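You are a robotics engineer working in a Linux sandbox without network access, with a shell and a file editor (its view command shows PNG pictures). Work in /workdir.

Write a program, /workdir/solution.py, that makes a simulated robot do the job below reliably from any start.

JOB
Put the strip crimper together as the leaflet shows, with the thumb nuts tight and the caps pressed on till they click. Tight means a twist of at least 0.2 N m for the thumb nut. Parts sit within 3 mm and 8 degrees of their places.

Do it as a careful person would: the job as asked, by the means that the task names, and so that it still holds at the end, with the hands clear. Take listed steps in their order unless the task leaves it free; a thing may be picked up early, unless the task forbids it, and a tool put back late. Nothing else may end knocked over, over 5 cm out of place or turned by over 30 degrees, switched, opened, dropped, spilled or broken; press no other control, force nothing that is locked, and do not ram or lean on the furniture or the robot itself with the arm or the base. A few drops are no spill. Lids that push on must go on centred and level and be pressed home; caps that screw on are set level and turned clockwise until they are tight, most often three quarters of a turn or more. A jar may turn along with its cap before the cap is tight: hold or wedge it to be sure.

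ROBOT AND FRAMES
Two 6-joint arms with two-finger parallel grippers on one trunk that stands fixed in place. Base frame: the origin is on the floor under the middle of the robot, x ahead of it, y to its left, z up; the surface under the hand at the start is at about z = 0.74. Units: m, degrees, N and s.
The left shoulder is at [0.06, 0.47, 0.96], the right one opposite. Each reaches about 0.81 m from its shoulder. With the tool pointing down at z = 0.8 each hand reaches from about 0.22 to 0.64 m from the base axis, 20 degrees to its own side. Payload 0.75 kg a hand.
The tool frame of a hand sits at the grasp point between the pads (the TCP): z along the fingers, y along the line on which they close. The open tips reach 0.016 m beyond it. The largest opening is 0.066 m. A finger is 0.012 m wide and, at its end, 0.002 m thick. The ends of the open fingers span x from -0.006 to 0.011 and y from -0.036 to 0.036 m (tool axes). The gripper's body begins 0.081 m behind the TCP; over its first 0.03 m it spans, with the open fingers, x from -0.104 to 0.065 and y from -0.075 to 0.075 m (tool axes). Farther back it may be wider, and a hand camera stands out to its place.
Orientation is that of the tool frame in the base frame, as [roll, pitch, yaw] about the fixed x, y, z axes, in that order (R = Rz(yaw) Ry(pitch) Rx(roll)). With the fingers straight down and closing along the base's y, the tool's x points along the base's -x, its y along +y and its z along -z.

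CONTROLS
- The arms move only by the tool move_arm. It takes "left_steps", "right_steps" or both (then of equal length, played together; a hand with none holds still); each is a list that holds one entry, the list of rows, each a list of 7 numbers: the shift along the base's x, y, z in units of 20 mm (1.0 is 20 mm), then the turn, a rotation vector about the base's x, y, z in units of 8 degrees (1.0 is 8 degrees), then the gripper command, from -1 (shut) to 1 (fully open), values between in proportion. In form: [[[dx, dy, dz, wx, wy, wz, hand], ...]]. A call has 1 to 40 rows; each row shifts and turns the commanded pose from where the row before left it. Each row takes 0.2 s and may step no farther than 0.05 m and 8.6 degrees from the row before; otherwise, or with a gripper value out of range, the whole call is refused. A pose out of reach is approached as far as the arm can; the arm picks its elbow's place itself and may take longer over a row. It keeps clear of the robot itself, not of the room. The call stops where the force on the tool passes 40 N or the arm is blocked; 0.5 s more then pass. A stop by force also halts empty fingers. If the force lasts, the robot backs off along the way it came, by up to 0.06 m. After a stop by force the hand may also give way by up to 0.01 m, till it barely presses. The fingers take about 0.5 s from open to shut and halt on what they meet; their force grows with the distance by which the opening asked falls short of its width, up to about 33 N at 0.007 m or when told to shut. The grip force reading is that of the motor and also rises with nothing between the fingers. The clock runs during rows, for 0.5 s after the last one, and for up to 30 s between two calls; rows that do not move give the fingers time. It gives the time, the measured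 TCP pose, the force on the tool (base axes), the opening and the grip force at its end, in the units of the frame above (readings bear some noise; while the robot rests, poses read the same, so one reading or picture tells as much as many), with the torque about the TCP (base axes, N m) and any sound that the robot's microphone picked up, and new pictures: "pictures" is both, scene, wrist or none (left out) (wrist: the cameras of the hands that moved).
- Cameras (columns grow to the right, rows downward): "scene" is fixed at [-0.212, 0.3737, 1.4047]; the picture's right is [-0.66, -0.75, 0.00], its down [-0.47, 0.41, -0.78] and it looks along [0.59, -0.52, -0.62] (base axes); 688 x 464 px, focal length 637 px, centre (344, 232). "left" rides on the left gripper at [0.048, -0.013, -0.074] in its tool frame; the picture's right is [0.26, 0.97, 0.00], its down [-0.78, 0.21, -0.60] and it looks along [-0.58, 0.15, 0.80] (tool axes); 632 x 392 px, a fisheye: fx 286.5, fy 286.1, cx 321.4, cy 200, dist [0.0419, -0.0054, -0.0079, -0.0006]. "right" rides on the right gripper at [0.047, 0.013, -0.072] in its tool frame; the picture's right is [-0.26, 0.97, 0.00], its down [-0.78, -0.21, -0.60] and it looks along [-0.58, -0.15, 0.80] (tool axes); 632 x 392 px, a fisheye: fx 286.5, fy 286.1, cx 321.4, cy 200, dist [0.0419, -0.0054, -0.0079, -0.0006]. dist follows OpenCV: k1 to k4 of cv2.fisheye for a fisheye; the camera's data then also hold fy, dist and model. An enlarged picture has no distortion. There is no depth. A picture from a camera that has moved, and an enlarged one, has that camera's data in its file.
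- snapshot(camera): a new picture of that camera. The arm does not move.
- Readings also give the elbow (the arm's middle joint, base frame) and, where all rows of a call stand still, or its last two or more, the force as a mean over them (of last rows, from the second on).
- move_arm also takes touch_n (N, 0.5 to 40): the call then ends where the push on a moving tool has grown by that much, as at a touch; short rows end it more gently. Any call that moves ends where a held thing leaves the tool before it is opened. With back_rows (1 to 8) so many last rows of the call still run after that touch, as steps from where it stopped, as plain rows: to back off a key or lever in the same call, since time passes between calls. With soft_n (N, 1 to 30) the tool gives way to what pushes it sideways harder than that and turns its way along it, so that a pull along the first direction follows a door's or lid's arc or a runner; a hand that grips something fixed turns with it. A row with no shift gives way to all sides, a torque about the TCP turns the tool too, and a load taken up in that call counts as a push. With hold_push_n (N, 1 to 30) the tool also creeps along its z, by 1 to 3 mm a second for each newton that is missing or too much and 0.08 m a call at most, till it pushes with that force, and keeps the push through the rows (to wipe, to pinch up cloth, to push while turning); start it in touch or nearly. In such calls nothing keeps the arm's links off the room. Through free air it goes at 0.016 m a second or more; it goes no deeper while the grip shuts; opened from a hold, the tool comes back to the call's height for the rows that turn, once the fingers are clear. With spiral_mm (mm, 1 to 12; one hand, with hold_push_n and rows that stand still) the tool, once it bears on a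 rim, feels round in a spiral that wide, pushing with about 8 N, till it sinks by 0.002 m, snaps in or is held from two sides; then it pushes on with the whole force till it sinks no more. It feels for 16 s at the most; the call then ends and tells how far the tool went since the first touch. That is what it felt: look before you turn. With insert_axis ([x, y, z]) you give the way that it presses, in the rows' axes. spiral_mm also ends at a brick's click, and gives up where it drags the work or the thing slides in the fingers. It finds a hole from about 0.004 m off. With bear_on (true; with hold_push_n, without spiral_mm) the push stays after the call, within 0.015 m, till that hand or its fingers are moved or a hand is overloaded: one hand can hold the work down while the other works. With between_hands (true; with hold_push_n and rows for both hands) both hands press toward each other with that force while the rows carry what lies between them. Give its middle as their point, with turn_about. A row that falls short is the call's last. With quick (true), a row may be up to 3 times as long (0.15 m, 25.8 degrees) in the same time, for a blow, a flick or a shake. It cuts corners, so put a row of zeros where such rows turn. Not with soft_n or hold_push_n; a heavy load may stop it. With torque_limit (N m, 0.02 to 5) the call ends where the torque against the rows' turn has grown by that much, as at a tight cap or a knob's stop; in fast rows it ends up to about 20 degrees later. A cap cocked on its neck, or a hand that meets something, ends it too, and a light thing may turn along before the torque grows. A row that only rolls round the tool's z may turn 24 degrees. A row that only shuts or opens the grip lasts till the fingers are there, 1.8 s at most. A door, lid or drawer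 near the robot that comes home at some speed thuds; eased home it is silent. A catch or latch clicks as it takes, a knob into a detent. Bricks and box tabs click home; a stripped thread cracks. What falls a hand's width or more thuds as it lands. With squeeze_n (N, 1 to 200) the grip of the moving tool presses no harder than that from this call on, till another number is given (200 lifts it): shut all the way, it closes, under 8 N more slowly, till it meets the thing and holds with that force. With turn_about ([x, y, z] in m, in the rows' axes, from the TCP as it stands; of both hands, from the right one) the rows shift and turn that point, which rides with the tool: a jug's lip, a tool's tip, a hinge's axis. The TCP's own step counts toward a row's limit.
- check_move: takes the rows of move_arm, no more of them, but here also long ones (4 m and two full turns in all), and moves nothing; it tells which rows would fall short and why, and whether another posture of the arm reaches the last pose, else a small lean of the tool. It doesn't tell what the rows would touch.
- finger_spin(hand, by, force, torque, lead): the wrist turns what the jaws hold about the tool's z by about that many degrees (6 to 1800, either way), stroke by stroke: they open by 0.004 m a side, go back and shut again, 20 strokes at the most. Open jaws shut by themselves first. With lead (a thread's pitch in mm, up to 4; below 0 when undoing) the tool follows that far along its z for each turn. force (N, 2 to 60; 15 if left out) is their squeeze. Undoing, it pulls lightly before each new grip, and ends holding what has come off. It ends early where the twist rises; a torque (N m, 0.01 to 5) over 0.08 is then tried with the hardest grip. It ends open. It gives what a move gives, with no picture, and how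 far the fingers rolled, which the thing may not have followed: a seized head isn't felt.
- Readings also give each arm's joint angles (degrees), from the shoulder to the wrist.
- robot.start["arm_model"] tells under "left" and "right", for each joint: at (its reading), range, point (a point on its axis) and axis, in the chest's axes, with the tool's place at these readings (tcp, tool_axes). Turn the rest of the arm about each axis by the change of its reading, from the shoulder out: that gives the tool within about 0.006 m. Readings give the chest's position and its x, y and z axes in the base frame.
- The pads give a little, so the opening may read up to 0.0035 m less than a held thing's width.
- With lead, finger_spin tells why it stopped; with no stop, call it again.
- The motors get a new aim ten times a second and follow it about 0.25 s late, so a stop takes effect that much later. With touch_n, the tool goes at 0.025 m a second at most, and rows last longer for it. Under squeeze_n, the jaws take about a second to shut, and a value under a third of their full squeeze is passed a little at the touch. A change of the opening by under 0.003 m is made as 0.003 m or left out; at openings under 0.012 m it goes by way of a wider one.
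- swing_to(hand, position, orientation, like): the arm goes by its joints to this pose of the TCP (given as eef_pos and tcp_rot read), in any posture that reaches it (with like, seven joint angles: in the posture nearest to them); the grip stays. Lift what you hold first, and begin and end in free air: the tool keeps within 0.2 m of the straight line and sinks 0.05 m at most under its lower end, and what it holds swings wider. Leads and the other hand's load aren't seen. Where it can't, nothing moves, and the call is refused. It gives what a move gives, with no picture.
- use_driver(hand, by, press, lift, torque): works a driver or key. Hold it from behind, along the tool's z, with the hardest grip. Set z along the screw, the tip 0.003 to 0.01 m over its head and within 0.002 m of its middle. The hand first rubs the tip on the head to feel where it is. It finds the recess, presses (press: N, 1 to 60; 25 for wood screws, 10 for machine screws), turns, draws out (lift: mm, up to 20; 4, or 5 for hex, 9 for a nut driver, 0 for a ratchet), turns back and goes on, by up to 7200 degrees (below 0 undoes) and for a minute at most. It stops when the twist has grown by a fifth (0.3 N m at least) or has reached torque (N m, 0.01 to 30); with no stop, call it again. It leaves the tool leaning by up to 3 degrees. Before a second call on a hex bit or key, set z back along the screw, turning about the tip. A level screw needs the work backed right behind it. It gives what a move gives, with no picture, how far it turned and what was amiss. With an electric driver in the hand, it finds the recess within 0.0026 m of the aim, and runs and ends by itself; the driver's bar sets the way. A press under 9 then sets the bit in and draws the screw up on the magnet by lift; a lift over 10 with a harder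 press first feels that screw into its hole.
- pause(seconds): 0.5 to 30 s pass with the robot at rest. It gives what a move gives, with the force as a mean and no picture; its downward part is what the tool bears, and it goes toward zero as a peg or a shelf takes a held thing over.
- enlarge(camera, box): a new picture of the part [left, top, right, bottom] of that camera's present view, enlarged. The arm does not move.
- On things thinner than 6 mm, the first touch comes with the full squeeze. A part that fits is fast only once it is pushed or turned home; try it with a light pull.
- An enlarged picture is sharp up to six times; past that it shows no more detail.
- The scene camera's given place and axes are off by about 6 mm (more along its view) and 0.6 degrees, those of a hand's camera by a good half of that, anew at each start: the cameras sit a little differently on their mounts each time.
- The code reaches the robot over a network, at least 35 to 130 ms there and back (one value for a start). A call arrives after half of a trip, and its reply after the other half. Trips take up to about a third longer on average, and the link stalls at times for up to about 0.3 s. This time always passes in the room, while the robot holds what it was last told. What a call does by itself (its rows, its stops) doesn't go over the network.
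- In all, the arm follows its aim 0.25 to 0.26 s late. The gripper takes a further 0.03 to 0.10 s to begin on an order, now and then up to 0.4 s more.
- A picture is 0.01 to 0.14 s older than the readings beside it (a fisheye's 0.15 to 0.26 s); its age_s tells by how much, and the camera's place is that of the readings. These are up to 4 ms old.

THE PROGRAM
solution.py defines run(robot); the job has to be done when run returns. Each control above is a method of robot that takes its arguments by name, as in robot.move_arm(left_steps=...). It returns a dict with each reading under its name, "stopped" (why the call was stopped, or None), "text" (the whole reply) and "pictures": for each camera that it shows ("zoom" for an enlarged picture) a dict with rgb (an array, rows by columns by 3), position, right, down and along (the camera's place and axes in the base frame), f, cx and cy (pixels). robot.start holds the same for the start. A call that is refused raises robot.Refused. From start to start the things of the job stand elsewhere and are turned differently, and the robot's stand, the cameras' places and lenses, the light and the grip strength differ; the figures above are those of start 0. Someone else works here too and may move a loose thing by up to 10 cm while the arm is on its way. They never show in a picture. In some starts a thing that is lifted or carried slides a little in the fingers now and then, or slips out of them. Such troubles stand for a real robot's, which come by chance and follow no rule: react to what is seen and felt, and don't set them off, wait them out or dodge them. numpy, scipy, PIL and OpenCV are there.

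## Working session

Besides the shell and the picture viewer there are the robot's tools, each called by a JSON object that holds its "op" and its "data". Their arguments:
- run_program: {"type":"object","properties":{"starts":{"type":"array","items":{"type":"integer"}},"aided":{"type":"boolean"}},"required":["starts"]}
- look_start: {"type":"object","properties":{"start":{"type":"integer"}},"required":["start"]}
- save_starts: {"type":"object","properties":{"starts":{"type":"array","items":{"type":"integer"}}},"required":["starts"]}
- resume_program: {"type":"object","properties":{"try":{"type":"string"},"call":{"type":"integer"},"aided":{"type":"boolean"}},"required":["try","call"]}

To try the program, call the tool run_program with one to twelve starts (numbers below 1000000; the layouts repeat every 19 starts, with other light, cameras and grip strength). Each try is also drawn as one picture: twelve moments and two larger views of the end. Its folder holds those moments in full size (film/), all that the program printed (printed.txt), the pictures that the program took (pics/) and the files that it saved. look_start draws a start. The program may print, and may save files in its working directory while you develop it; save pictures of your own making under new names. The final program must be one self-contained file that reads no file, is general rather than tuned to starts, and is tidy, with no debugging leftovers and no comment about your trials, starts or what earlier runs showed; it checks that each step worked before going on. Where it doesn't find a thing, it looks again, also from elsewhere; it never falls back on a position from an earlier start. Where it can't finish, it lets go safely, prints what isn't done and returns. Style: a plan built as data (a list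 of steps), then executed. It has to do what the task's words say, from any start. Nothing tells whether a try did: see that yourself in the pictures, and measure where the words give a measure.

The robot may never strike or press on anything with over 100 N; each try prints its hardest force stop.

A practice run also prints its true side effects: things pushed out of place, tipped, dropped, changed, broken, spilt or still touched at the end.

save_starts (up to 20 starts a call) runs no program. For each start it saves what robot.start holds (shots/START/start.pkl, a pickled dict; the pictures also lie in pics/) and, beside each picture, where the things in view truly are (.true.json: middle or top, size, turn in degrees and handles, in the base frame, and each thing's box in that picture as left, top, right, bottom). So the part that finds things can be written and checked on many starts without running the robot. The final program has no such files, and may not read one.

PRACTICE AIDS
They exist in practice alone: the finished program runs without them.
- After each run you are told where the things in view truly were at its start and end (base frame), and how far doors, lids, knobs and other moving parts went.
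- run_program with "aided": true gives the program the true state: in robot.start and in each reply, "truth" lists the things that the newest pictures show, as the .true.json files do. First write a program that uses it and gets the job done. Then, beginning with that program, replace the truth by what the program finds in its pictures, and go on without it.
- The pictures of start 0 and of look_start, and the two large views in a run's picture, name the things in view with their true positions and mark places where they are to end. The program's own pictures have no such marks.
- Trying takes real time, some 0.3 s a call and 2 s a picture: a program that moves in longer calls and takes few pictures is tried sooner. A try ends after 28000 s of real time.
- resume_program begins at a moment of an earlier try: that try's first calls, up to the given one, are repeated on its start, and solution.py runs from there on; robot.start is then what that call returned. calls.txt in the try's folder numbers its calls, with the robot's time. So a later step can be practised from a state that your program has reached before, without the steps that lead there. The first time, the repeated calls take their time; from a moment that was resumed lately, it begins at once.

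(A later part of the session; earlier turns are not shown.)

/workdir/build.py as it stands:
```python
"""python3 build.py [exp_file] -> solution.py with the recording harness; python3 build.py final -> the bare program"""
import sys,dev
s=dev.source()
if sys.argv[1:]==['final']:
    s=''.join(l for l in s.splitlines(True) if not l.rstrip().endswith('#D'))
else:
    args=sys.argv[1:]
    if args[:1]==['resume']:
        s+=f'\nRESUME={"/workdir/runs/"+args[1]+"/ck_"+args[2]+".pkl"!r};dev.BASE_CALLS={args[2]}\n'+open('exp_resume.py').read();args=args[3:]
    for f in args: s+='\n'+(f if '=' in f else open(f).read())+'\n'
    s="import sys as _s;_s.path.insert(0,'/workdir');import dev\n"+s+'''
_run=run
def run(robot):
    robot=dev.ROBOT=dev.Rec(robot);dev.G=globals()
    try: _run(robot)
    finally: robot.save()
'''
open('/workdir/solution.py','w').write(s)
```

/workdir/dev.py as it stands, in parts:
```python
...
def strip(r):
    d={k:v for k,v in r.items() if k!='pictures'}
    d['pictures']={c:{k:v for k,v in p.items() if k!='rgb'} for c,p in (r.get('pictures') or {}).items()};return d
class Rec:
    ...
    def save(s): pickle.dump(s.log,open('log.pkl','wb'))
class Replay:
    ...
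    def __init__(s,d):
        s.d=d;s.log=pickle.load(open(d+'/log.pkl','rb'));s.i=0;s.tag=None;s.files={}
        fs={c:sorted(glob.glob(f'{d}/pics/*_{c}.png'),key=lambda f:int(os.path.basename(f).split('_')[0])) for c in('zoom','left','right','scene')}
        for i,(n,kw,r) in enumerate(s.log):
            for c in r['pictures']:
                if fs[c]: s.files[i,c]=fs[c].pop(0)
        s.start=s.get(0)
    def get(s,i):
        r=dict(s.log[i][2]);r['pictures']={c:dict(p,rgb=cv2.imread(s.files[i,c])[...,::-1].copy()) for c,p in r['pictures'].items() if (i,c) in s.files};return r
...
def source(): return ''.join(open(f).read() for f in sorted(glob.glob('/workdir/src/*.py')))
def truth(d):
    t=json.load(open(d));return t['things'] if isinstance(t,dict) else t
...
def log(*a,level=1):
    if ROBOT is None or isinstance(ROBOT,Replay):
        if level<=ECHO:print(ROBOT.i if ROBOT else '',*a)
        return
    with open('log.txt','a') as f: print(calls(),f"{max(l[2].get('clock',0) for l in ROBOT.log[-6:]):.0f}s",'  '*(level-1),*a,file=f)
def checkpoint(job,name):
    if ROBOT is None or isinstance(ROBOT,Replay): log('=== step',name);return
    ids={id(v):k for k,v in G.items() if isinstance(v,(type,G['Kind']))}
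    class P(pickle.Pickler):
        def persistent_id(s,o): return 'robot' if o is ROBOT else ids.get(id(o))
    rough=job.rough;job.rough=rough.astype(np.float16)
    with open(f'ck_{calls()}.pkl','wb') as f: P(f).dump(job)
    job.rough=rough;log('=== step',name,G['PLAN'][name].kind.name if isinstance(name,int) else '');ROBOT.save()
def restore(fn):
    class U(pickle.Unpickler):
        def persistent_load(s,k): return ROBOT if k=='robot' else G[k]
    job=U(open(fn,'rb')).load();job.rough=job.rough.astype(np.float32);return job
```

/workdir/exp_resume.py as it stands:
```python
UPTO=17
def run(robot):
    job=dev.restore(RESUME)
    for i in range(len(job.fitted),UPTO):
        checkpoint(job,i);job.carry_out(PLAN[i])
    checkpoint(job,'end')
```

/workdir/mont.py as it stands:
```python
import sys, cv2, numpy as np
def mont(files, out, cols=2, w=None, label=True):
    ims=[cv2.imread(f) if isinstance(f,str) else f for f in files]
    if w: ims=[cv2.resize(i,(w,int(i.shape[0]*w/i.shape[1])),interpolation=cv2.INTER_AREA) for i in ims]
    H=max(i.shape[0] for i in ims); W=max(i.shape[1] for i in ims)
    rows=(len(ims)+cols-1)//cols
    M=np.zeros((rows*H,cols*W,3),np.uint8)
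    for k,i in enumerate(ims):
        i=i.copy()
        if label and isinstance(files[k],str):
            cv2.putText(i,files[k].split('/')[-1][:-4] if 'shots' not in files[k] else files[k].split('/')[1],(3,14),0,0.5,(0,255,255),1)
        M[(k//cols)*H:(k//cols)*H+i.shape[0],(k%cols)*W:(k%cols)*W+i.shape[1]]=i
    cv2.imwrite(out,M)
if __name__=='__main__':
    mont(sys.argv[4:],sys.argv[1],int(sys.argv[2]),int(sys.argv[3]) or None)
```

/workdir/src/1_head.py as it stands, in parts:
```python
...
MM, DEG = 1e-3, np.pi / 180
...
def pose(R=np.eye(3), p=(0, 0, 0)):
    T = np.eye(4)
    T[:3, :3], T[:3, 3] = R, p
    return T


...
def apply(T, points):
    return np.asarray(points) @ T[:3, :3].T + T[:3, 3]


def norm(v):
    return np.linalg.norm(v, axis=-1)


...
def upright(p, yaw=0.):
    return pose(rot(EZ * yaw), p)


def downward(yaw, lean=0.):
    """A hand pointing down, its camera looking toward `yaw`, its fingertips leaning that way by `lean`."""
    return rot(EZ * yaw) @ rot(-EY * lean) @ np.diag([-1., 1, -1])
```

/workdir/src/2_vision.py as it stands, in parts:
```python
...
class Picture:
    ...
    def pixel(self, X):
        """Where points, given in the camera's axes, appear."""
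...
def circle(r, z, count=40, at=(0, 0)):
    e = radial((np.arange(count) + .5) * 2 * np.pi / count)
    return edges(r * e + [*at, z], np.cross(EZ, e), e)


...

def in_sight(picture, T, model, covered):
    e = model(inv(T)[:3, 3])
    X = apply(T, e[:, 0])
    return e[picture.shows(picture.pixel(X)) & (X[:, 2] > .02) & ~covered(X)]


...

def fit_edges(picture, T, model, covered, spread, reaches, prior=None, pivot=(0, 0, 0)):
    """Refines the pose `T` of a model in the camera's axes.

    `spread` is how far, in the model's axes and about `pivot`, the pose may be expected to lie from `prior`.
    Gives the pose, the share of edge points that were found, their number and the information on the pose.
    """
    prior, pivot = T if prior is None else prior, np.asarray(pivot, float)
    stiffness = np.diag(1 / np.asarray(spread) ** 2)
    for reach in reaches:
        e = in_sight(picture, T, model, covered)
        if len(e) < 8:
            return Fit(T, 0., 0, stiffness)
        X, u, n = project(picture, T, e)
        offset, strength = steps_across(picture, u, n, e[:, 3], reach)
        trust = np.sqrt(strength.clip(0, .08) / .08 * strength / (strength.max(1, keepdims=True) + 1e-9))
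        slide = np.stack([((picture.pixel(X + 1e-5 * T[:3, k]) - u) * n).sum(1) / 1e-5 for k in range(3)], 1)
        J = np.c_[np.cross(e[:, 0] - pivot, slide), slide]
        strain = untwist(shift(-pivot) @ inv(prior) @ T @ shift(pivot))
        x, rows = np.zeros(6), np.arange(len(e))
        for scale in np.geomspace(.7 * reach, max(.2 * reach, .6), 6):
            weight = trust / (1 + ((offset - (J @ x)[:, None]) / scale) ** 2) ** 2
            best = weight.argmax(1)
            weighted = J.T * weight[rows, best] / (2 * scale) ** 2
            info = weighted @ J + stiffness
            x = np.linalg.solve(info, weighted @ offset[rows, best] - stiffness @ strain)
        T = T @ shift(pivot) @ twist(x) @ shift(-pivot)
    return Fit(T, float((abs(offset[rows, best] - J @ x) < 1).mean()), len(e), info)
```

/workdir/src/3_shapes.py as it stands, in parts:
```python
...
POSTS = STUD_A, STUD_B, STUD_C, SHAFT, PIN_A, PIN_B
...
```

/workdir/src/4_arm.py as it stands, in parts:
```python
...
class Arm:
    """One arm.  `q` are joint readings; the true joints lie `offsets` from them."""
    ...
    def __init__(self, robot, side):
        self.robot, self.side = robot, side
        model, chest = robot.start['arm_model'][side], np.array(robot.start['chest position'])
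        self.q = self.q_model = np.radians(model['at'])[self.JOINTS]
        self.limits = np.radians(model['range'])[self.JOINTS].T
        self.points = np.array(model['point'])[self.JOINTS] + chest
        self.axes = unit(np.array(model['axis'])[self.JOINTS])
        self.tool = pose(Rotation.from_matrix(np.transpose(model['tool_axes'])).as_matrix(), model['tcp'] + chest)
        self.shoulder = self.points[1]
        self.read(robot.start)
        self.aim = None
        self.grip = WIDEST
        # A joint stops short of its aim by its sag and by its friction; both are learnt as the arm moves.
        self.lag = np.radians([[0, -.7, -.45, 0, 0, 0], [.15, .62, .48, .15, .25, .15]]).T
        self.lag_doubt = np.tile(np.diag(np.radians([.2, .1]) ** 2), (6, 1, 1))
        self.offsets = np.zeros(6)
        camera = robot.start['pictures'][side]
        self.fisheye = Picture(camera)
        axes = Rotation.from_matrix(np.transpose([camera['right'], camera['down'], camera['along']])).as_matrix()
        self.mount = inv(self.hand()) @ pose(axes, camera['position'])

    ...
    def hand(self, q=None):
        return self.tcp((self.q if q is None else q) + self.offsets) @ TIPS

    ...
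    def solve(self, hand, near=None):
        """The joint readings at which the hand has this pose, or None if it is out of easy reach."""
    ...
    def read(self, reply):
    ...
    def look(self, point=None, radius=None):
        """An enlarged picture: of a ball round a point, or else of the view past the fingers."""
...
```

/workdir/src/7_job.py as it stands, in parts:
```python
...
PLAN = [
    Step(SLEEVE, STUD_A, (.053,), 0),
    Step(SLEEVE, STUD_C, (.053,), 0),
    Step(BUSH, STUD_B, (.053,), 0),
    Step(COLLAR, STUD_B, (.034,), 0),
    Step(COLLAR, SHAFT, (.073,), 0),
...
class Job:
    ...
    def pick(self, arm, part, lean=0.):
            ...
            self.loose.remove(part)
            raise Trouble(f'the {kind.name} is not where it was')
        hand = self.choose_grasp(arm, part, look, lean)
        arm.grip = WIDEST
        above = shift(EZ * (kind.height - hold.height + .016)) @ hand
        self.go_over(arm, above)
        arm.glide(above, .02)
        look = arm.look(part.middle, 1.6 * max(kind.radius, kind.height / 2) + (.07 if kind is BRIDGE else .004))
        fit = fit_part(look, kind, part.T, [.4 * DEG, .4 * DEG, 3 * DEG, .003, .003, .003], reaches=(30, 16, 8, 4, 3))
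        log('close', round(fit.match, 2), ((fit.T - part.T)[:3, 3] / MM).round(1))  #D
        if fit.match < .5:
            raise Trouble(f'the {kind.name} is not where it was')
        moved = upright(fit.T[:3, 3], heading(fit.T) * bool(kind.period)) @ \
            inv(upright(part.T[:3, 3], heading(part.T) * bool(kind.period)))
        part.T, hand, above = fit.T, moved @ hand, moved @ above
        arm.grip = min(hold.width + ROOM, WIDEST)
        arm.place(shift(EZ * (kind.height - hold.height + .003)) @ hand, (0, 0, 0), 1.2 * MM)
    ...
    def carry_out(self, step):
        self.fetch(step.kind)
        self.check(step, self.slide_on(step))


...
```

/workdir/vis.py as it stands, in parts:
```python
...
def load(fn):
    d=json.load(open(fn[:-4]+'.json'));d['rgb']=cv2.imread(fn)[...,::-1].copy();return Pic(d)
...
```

```bash
cd /workdir; awk '$1>=64 && $1<=83' runs/013_start1/log.txt | cut -c1-150;  awk '$1>=128 && $1<=139' runs/013_start1/log.txt | cut -c1-150; P=runs/013_start1/pics; python3 mont.py tmp/m.png 3 560 $(ls $P/*zoom.png | tail -3)
```

```text
64 96s  held 0.91 155 moved [ 0.1 -0.1  0.   0.2 -0.2  0.6] at [ 0.64 -0.19 12.42] axis [-0.3  0.2]
65 96s  base 0.99 137 [ 0.01  0.03  0.13 -0.16  1.    0.37] sd [0.08 0.1  0.26]
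66 97s    follow 1 err [-0.06  0.06 -0.13 -0.05  0.29  0.2 ] way [-1  1  1  1 -1 -1] F [-3.1 -2.   2.9]
66 97s    place [ 0.06 -0.95  0.11]
67 98s    follow 1 err [-0.02  0.04 -0.01 -0.03 -0.12 -0.25] way [ 0  0  0  1 -1 -1] F [-1.5 -2.6 -0.8]
67 98s    place [ 0.56  0.05 -0.24]
68 99s    follow 1 err [ 0.03  0.   -0.01 -0.07 -0.1   0.01] way [0 0 0 1 1 1] F [ 3.2  3.  -0.6]
68 99s    place [ 0.34  0.26 -0.24]
69 100s    follow 1 err [-0.02  0.06 -0.1   0.03  0.33 -0.14] way [0 0 0 0 1 0] F [-2.7 -2.1 -1.6]
69 100s    place [-0.63 -0.64 -0.26]
70 101s    follow 1 err [-0.03 -0.06  0.1   0.18 -0.13 -0.17] way [ 0  0  0  0 -1  1] F [ 2.7  2.9 -0.4]
70 101s    place [-0.14  0.32 -0.21]
71 102s    follow 1 err [-0.02 -0.01  0.01  0.19 -0.04 -0.05] way [ 0  0  0 -1  1  0] F [ 2.7  4.2 -1.1]
72 103s    follow 3 err [-0.16 -0.21 -0.07  0.23  0.02 -0.28] way [ 0  1  0 -1 -1  0] F [-2.4 -1.2  5.1]
72 103s  gate 0.053 from [-0.15 -0.51  1.8 ] to [-0.81  0.71 -1.68] [-2.4 -1.2  5.1]
73 104s    follow 1 err [-0.25  0.57 -0.1   0.38  0.   -0.31] way [ 1 -1  1 -1  1  1] F [12.7 10.9 -4.3]
74 104s  held 0.9 155 moved [ 0.  -0.  -0.  -0.   0.   0.1] at [ 0.65 -0.16 12.35] axis [-0.3  0.2]
75 104s  base 0.98 134 [-0.04  0.    0.03 -0.1  -0.29 -0.24] sd [0.07 0.1  0.25]
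76 106s    follow 1 err [-0.17  0.16 -0.02 -0.28  0.17  0.1 ] way [ 1 -1  1 -1 -1  1] F [ 9.9  9.2 -3.6]
76 106s    place [ 0.99 -2.63 -1.4 ]
77 106s    follow 1 err [-0.05  0.08  0.04  0.07  0.05 -0.15] way [ 1 -1  0  1 -1  0] F [ 1.3  0.5 -5.6]
77 106s    place [-0.33 -0.58 -0.95]
78 107s    follow 1 err [-0.01  0.11 -0.21  0.26  0.27 -0.02] way [ 0 -1  0  1 -1  0] F [ 2.1  1.5 -5.2]
78 107s    place [-0.69  0.55  0.01]
79 108s    follow 1 err [ 0.   -0.06  0.01  0.12  0.    0.04] way [ 0  0  0 -1 -1  0] F [-4.1 -3.4 -1.4]
79 108s    place [-0.23  0.44  0.49]
80 109s    follow 1 err [ 0.   -0.06 -0.   -0.2  -0.06  0.  ] way [ 0  1  0 -1  0  0] F [-5.4 -5.1  2.1]
80 109s    place [ 0.77 -0.28  0.65]
81 110s    follow 1 err [ 0.01 -0.08  0.04 -0.19 -0.08  0.01] way [0 1 0 1 1 0] F [2.2 2.3 2.3]
82 112s    follow 3 err [ 0.02 -0.14 -0.05 -0.17 -0.03  0.04] way [ 0  1  0  1 -1  0] F [-3.6 -3.2  2.6]
82 112s  gate 0.053 from [-0.28  0.67  2.55] to [-0.73  0.48 -2.46] [-3.6 -3.2  2.6]
83 114s    follow 11 err [-0.06  0.04 -0.36 -0.13  0.4  -0.11] way [ 0  1  1  1 -1 -1] F [2.2 0.7 7. ]
83 114s  seat [-0.48  1.07  0.37] [2.2 0.7 7. ]
128 172s  held 0.92 156 moved [ 0.5 -0.3  0.  -0.1 -0.6 -0. ] at [ 0.06 -0.14 12.88] axis [-0.5  0.1]
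129 172s  base 0.85 114 [ 0.    0.02  0.22  0.22 -1.02 -0.24] sd [0.14 0.1  0.34]
130 173s    follow 1 err [ 0.07  0.32 -0.44  0.04  0.02 -0.12] way [-1  1 -1  1 -1 -1] F [-6.7 -5.   2.5]
130 173s    place [ 1.39  1.89 -0.31]
131 174s    follow 1 err [-0.04 -0.04  0.03  0.21 -0.02 -0.36] way [ 0  0  0 -1  1  1] F [ 4.   3.9 -3.3]
131 174s    place [-0.27  0.28 -0.14]
132 175s    follow 1 err [-0.01 -0.05  0.08 -0.07 -0.16  0.24] way [ 0  0  0 -1  0  1] F [ 4.9  4.8 -1.8]
132 175s    place [ 0.31 -0.14 -0.16]
133 177s    follow 3 err [-0.02 -0.71  0.13 -0.03 -0.34  0.05] way [ 0  1  0  1 -1 -1] F [ 3.4  1.1 10.9]
133 177s  gate 0.053 from [-0.12  0.31  1.84] to [-2.25  0.46  0.19] [ 3.4  1.1 10.9]
134 178s    follow 1 err [ 0.04 -0.63  0.33 -0.06  0.25 -0.02] way [ 0 -1  1  1  1 -1] F [ 7.5  7.  -4.8]
135 178s  held 0.9 155 moved [-0.4  0.   0.  -0.  -0.2  0.1] at [ 0.22 -0.17 12.82] axis [-0.9  0.2]
136 178s  base 0.86 111 [ 0.02  0.02 -0.05 -0.26  0.12 -0.22] sd [0.13 0.11 0.37]
137 179s    follow 1 err [-0.07 -0.34  0.39  0.07 -0.54 -0.18] way [ 0  1  1 -1 -1  1] F [2.  2.  4.3]
137 179s    place [ 0.28 -0.06  0.63]
138 180s    follow 3 err [-0.02 -0.03  0.02 -0.09  0.15  0.01] way [ 0  1  0  1 -1  0] F [-2.4 -0.7  3.7]
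138 180s  gate 0.053 from [-0.16  0.24  2.63] to [ 0.75  0.33 -3.9 ] [-2.4 -0.7  3.7]
139 183s    follow 11 err [-0.06 -0.37  0.17 -0.2   0.22  0.32] way [ 1  1  1 -1 -1  1] F [-3.1 -3.4 13.3]
139 183s  seat [1.01 0.83 0.85] [-3.1 -3.4 13.3]
```

View /workdir/tmp/m.png

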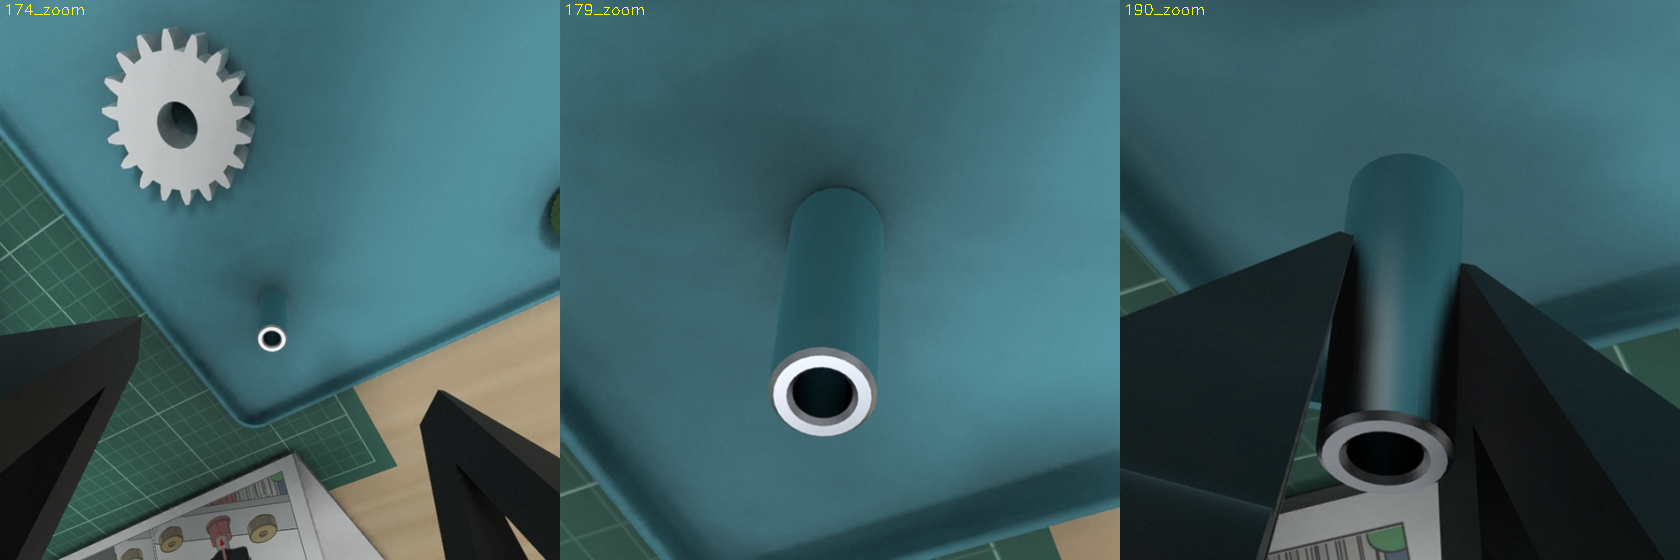

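```bash
cd /workdir; cat > t16.py <<'E'
import dev,glob,pickle,numpy as np,sys
G={};exec(dev.source(),G);globals().update(G)
for s in sorted(int(d.split('/')[1]) for d in glob.glob('shots/*')):
    th={}
    for f in glob.glob(f'shots/{s}/pics/*.true.json')+glob.glob(f'shots/{s}/*.true.json'):
        for t in dev.truth(f): th[(t['name'],tuple(t['centre']))]=t
    st=pickle.load(open(f'shots/{s}/start.pkl','rb'))
    b=[t for t in th.values() if t['name']=='crimper base'][0];B=upright(b['centre'],b['yaw']*DEG)
    P=np.array([apply(B,[p.x,p.y,0])[:2] for p in POSTS]);r=norm(P-[.06,-.47]);l=norm(P-[.06,.47])
    parts=[(t['name'][:7],norm(np.array(t['centre'][:2])-[.06,-.47]),norm(np.array(t['centre'][:2])-[.06,.47])) for t in th.values() if t is not b]
    print(s,b['centre'][:2],b['yaw'],'posts R',r.min().round(3),r.max().round(3),'L',l.min().round(2),'ferry',sum(p[1]>.57 for p in parts),'worst',[(n,round(a,2),round(c,2)) for n,a,c in parts if min(a,c)>.575], 'bridge',[round(p[1],2) for p in parts if p[0]=='bridge '])
E
python3 t16.py | sed 's/np.float64//g'
```

```text
0 [0.406, -0.259] 20.0 posts R 0.335 0.486 L 0.78 ferry 4 worst [('thumb n', (0.58), (0.58))] bridge [(0.4)]
1 [0.381, -0.162] -135.0 posts R 0.368 0.524 L 0.67 ferry 8 worst [('steel b', (0.67), (0.62))] bridge [(0.45)]
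2 [0.486, -0.12] -22.0 posts R 0.507 0.611 L 0.65 ferry 8 worst [('steel b', (0.74), (0.65)), ('plain f', (0.69), (0.59))] bridge [(0.51)]
3 [0.435, -0.255] -56.0 posts R 0.393 0.466 L 0.74 ferry 6 worst [('plain f', (0.59), (0.67)), ('thumb n', (0.81), (0.59))] bridge [(0.5)]
4 [0.343, -0.149] -97.0 posts R 0.381 0.505 L 0.63 ferry 7 worst [('steel b', (0.64), (0.59))] bridge [(0.4)]
5 [0.324, -0.247] -50.0 posts R 0.308 0.376 L 0.68 ferry 5 worst [] bridge [(0.39)]
6 [0.375, -0.108] -77.0 posts R 0.435 0.546 L 0.59 ferry 8 worst [('steel b', (0.71), (0.59))] bridge [(0.46)]
7 [0.381, -0.215] 157.0 posts R 0.358 0.455 L 0.71 ferry 6 worst [('steel b', (0.61), (0.66))] bridge [(0.44)]
8 [0.378, -0.286] 166.0 posts R 0.299 0.414 L 0.78 ferry 5 worst [('steel b', (0.59), (0.69))] bridge [(0.45)]
9 [0.439, -0.228] -163.0 posts R 0.369 0.521 L 0.75 ferry 7 worst [('steel b', (0.64), (0.64)), ('plain f', (0.59), (0.59))] bridge [(0.43)]
10 [0.445, -0.19] 17.0 posts R 0.412 0.557 L 0.73 ferry 7 worst [('steel b', (0.64), (0.67)), ('plain f', (0.59), (0.62))] bridge [(0.46)]
11 [0.422, -0.1] 64.0 posts R 0.437 0.586 L 0.62 ferry 8 worst [('steel b', (0.71), (0.59))] bridge [(0.43)]
12 [0.495, -0.268] 9.0 posts R 0.413 0.561 L 0.81 ferry 7 worst [('steel b', (0.64), (0.74)), ('plain f', (0.59), (0.68)), ('thumb n', (0.59), (0.58))] bridge [(0.5)]
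13 [0.404, -0.116] 24.0 posts R 0.432 0.574 L 0.65 ferry 8 worst [('steel b', (0.71), (0.59))] bridge [(0.44)]
14 [0.375, -0.159] 21.0 posts R 0.383 0.523 L 0.68 ferry 7 worst [('steel b', (0.64), (0.59))] bridge [(0.39)]
15 [0.369, -0.215] -5.0 posts R 0.357 0.473 L 0.7 ferry 7 worst [('steel b', (0.64), (0.68)), ('plain f', (0.59), (0.63))] bridge [(0.44)]
16 [0.446, -0.309] 103.0 posts R 0.39 0.46 L 0.79 ferry 2 worst [] bridge [(0.46)]
17 [0.393, -0.213] 128.0 posts R 0.399 0.459 L 0.69 ferry 7 worst [('steel b', (0.64), (0.67)), ('plain f', (0.6), (0.61))] bridge [(0.45)]
18 [0.462, -0.208] 158.0 posts R 0.42 0.524 L 0.74 ferry 7 worst [('steel b', (0.64), (0.66)), ('plain f', (0.59), (0.6)), ('thumb n', (0.65), (0.58))] bridge [(0.45)]
```

{"op": "save_starts", "data": {"starts": [21,40,59,30]}}

```text
shots/21: start.pkl, pics/000_scene.true.json, pics/000_right.true.json, pics/000_left.true.json
shots/40: start.pkl, pics/000_scene.true.json, pics/000_right.true.json, pics/000_left.true.json
shots/59: start.pkl, pics/000_scene.true.json, pics/000_right.true.json, pics/000_left.true.json
shots/30: start.pkl, pics/000_scene.true.json, pics/000_right.true.json, pics/000_left.true.json
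```

```bash
cd /workdir; python3 t16.py | sed 's/np.float64//g' | tail -4; python3 - <<'E'
import dev,pickle,numpy as np
G={};exec(dev.source(),G);globals().update(G)
class R: start=pickle.load(open('shots/0/start.pkl','rb'))
a=Arm(R,'right');print(a.points,a.limits/DEG,norm(np.diff(a.points,axis=0)),norm(a.hand()[:3,3]-a.points[4]))
for z in(.745,.755,.80,.83,.865,.88):
    out=[]
    for lean in(0,10,20,30,40):
        out.append(max(r for r in np.arange(.3,.8,.002) if a.solve(pose(downward(0,lean*DEG),[.06+r,-.47,z])) is not None))
    print(z,np.round(out,3))
E
```

```text
21 [0.486, -0.121] -22.0 posts R 0.506 0.61 L 0.65 ferry 8 worst [('steel b', (0.74), (0.65)), ('plain f', (0.69), (0.59))] bridge [(0.51)]
30 [0.422, -0.1] 64.0 posts R 0.437 0.586 L 0.62 ferry 8 worst [('steel b', (0.71), (0.59))] bridge [(0.43)]
40 [0.486, -0.12] -22.0 posts R 0.507 0.611 L 0.65 ferry 8 worst [('steel b', (0.74), (0.65)), ('plain f', (0.69), (0.59))] bridge [(0.51)]
59 [0.486, -0.12] -22.0 posts R 0.507 0.611 L 0.65 ferry 8 worst [('steel b', (0.74), (0.65)), ('plain f', (0.69), (0.59))] bridge [(0.51)]
[[ 0.0599 -0.4702  0.912 ]
 [ 0.0599 -0.4702  0.96  ]
 [ 0.1256 -0.3902  1.2478]
 [ 0.2526 -0.2358  1.2532]
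 [ 0.3161 -0.1586  1.2559]
 [ 0.3148 -0.1596  1.1512]] [[-175. -104.    2. -175. -105. -175.]
 [ 175.   70.  178.  175.  126.  175.]] [0.048  0.3059 0.2    0.1    0.1047] 0.21564979688507302
0.745 [0.562 0.598 0.63  0.658 0.678]
0.755 [0.566 0.602 0.634 0.662 0.682]
0.8 [0.576 0.614 0.648 0.678 0.704]
0.83 [0.574 0.612 0.65  0.686 0.712]
0.865 [0.568 0.606 0.644 0.682 0.716]
0.88 [0.564 0.602 0.642 0.678 0.714]
```

```bash
cd /workdir; cat >> dev.py <<'E'
FITS=[]
def hook():
    """records every edge fit for show.py"""
    P=G['Picture'];init=P.__init__
    def new_init(s,d): init(s,d);s.call=len(ROBOT.log)-1
    P.__init__=new_init
    fe=G['fit_edges'];fp=G['fit_part'];ctx={}
    def fit_edges(picture,T,model,covered,*a,**k):
        fit=fe(picture,T,model,covered,*a,**k)
        f=sys._getframe(1);names=[]
        while f and len(names)<4: names.append(f.f_code.co_name);f=f.f_back
        def px(T):
            e=G['in_sight'](picture,T,model,covered);return picture.pixel(G['apply'](T,e[:,0])).astype(np.float16)
        FITS.append(dict(call=picture.call,by=[n for n in names if n!='fit_part'][0],T0=T,T=fit.T,match=fit.match,u=px(fit.T),**ctx));return fit
    def fit_part(look,kind,T,*a,**k):
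        ctx.update(kind=kind.name,side=look.arm.side,q=look.q,opening=look.opening,offsets=look.arm.offsets,mount=look.arm.mount,world=T)
        try: return fp(look,kind,T,*a,**k)
        finally: ctx.clear()
    G['fit_edges']=fit_edges;G['fit_part']=fit_part
def save_all():
    ROBOT.save();pickle.dump((BASE_CALLS,FITS),open('fits.pkl','wb'))
def load(run):
    """offline: the replay, the base call, the fits"""
    global ROBOT,G,ECHO
    if G is None: G={};exec(source(),G)
    ROBOT=Replay('/workdir/runs/'+run);base,fits=pickle.load(open(f'/workdir/runs/{run}/fits.pkl','rb'));return ROBOT,base,fits
class Zero:
    start=None
def look_of(R,f):
    if Zero.start is None: Zero.start=pickle.load(open('/workdir/shots/0/start.pkl','rb'))
    class S: start=dict(Zero.start,**{k:v for k,v in R.start.items() if k in('arm_model','chest position')})
    arm=G['Arm'](S,f['side']);arm.q,arm.offsets,arm.mount,arm.opening=f['q'],f['offsets'],f['mount'],f['opening']
    return G['Look'](arm,f['q'],f['opening'],G['Picture'](R.get(f['call'])['pictures']['zoom']))
def overlay(rgb,u,text=''):
    im=np.ascontiguousarray(rgb[...,::-1])
    for p in np.float32(u): cv2.circle(im,(int(p[0]*8+.5),int(p[1]*8+.5)),10,(255,0,255),-1,cv2.LINE_AA,3)
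    cv2.putText(im,text,(4,20),0,.7,(0,255,255),2);return im
def sheet(ims,cols=4,w=420,fn='/workdir/tmp/m.png'):
    ims=[cv2.resize(i,(w,w),interpolation=cv2.INTER_AREA) for i in ims];cols=min(cols,len(ims));ims+=[ims[0]*0]*(-len(ims)%cols)
    cv2.imwrite(fn,np.vstack([np.hstack(ims[i:i+cols]) for i in range(0,len(ims),cols)]))
E
python3 - <<'E'
s=open('/workdir/dev.py').read()
s=s.replace("""        for i,(n,kw,r) in enumerate(s.log):
            for c in r['pictures']:
                if fs[c]: s.files[i,c]=fs[c].pop(0)""","""        for i,(n,kw,r) in list(enumerate(s.log))[::-1]:
            for c in r['pictures']:
                if fs[c]: s.files[i,c]=fs[c].pop()""")
s=s.replace("else '');ROBOT.save()","else '');save_all()")
open('/workdir/dev.py','w').write(s)
s=open('/workdir/build.py').read()
s=s.replace("dev.G=globals()\n    try: _run(robot)\n    finally: robot.save()","""dev.G=globals();dev.hook()
    try: _run(robot)
    except Exception as e:
        import traceback;dev.log(traceback.format_exc());print('CRASH',repr(e)[:100])
    finally: dev.save_all()""")
open('/workdir/build.py','w').write(s)
E
cat > show.py <<'E'
"""show.py RUN call... (or a-b; or by=NAME): pictures with their fits"""
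import dev,sys,numpy as np
R,base,fits=dev.load(sys.argv[1]);ims=[];calls=[];w=420
for a in sys.argv[2:]:
    if a[:3]=='by=': calls+=sorted({f['call'] for f in fits if f['by']==a[3:]})
    elif a[:2]=='w=': w=int(a[2:])
    else:
        a=[int(x)-base for x in a.split('-')];calls+=[c for c in range(a[0],a[-1]+1) if (c,'zoom') in R.files]
for c in calls:
    fs=[f for f in fits if f['call']==c]
    fs=[f for f in fs if f['match']>.6] if fs and fs[-1]['by']=='spot' else [max(fs,key=lambda f:f['match'])] if fs else []
    ims.append(dev.overlay(R.get(c)['pictures']['zoom']['rgb'],np.concatenate([f['u'] for f in fs]) if fs else [],f"{c+base} "+(f"{fs[0]['by']} {fs[0]['match']:.2f}" if fs else '')))
dev.sheet(ims,1680//w,w)
E
cat > t17.py <<'E'
import dev,sys,numpy as np,cv2
G={};exec(dev.source(),G);globals().update(G);dev.G=G
R=dev.ROBOT=dev.Replay('runs/013_start1');dev.ECHO=1
job=dev.restore('runs/013_start1/ck_145.pkl');R.i=145
fe=G['fit_edges'];ims=[]
def f2(p,T,m,c,*a,**k):
    fit=fe(p,T,m,c,*a,**k)
    if R.i>=153: ims.extend(dev.overlay(p.rgb,p.pixel(apply(t,in_sight(p,t,m,c)[:,0]))) for t in (T,fit.T))
    return fit
G['fit_edges']=f2
try: job.carry_out(PLAN[2])
except Exception as e: print(e)
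dev.sheet(ims[-3:],3,632)
E
python3 t17.py
```

```text
145 spot [ 0.355 -0.04   0.74 ] 0.7
149 grasp steel bush yaw -40 lean 17 cost 0.0
153 close 0.91 [-1.6 -0.1  1.7]
161 shut [-0.9 -0.  -0.4] opening 0.0109 27.4
163 held 0.45 98 moved [-0.4 -1.4  0.   2.2 -1.4  0.4] at [ 4.    0.33 14.26] axis [-15.4  -0.5]
the steel bush does not lie in the fingers as it should
```

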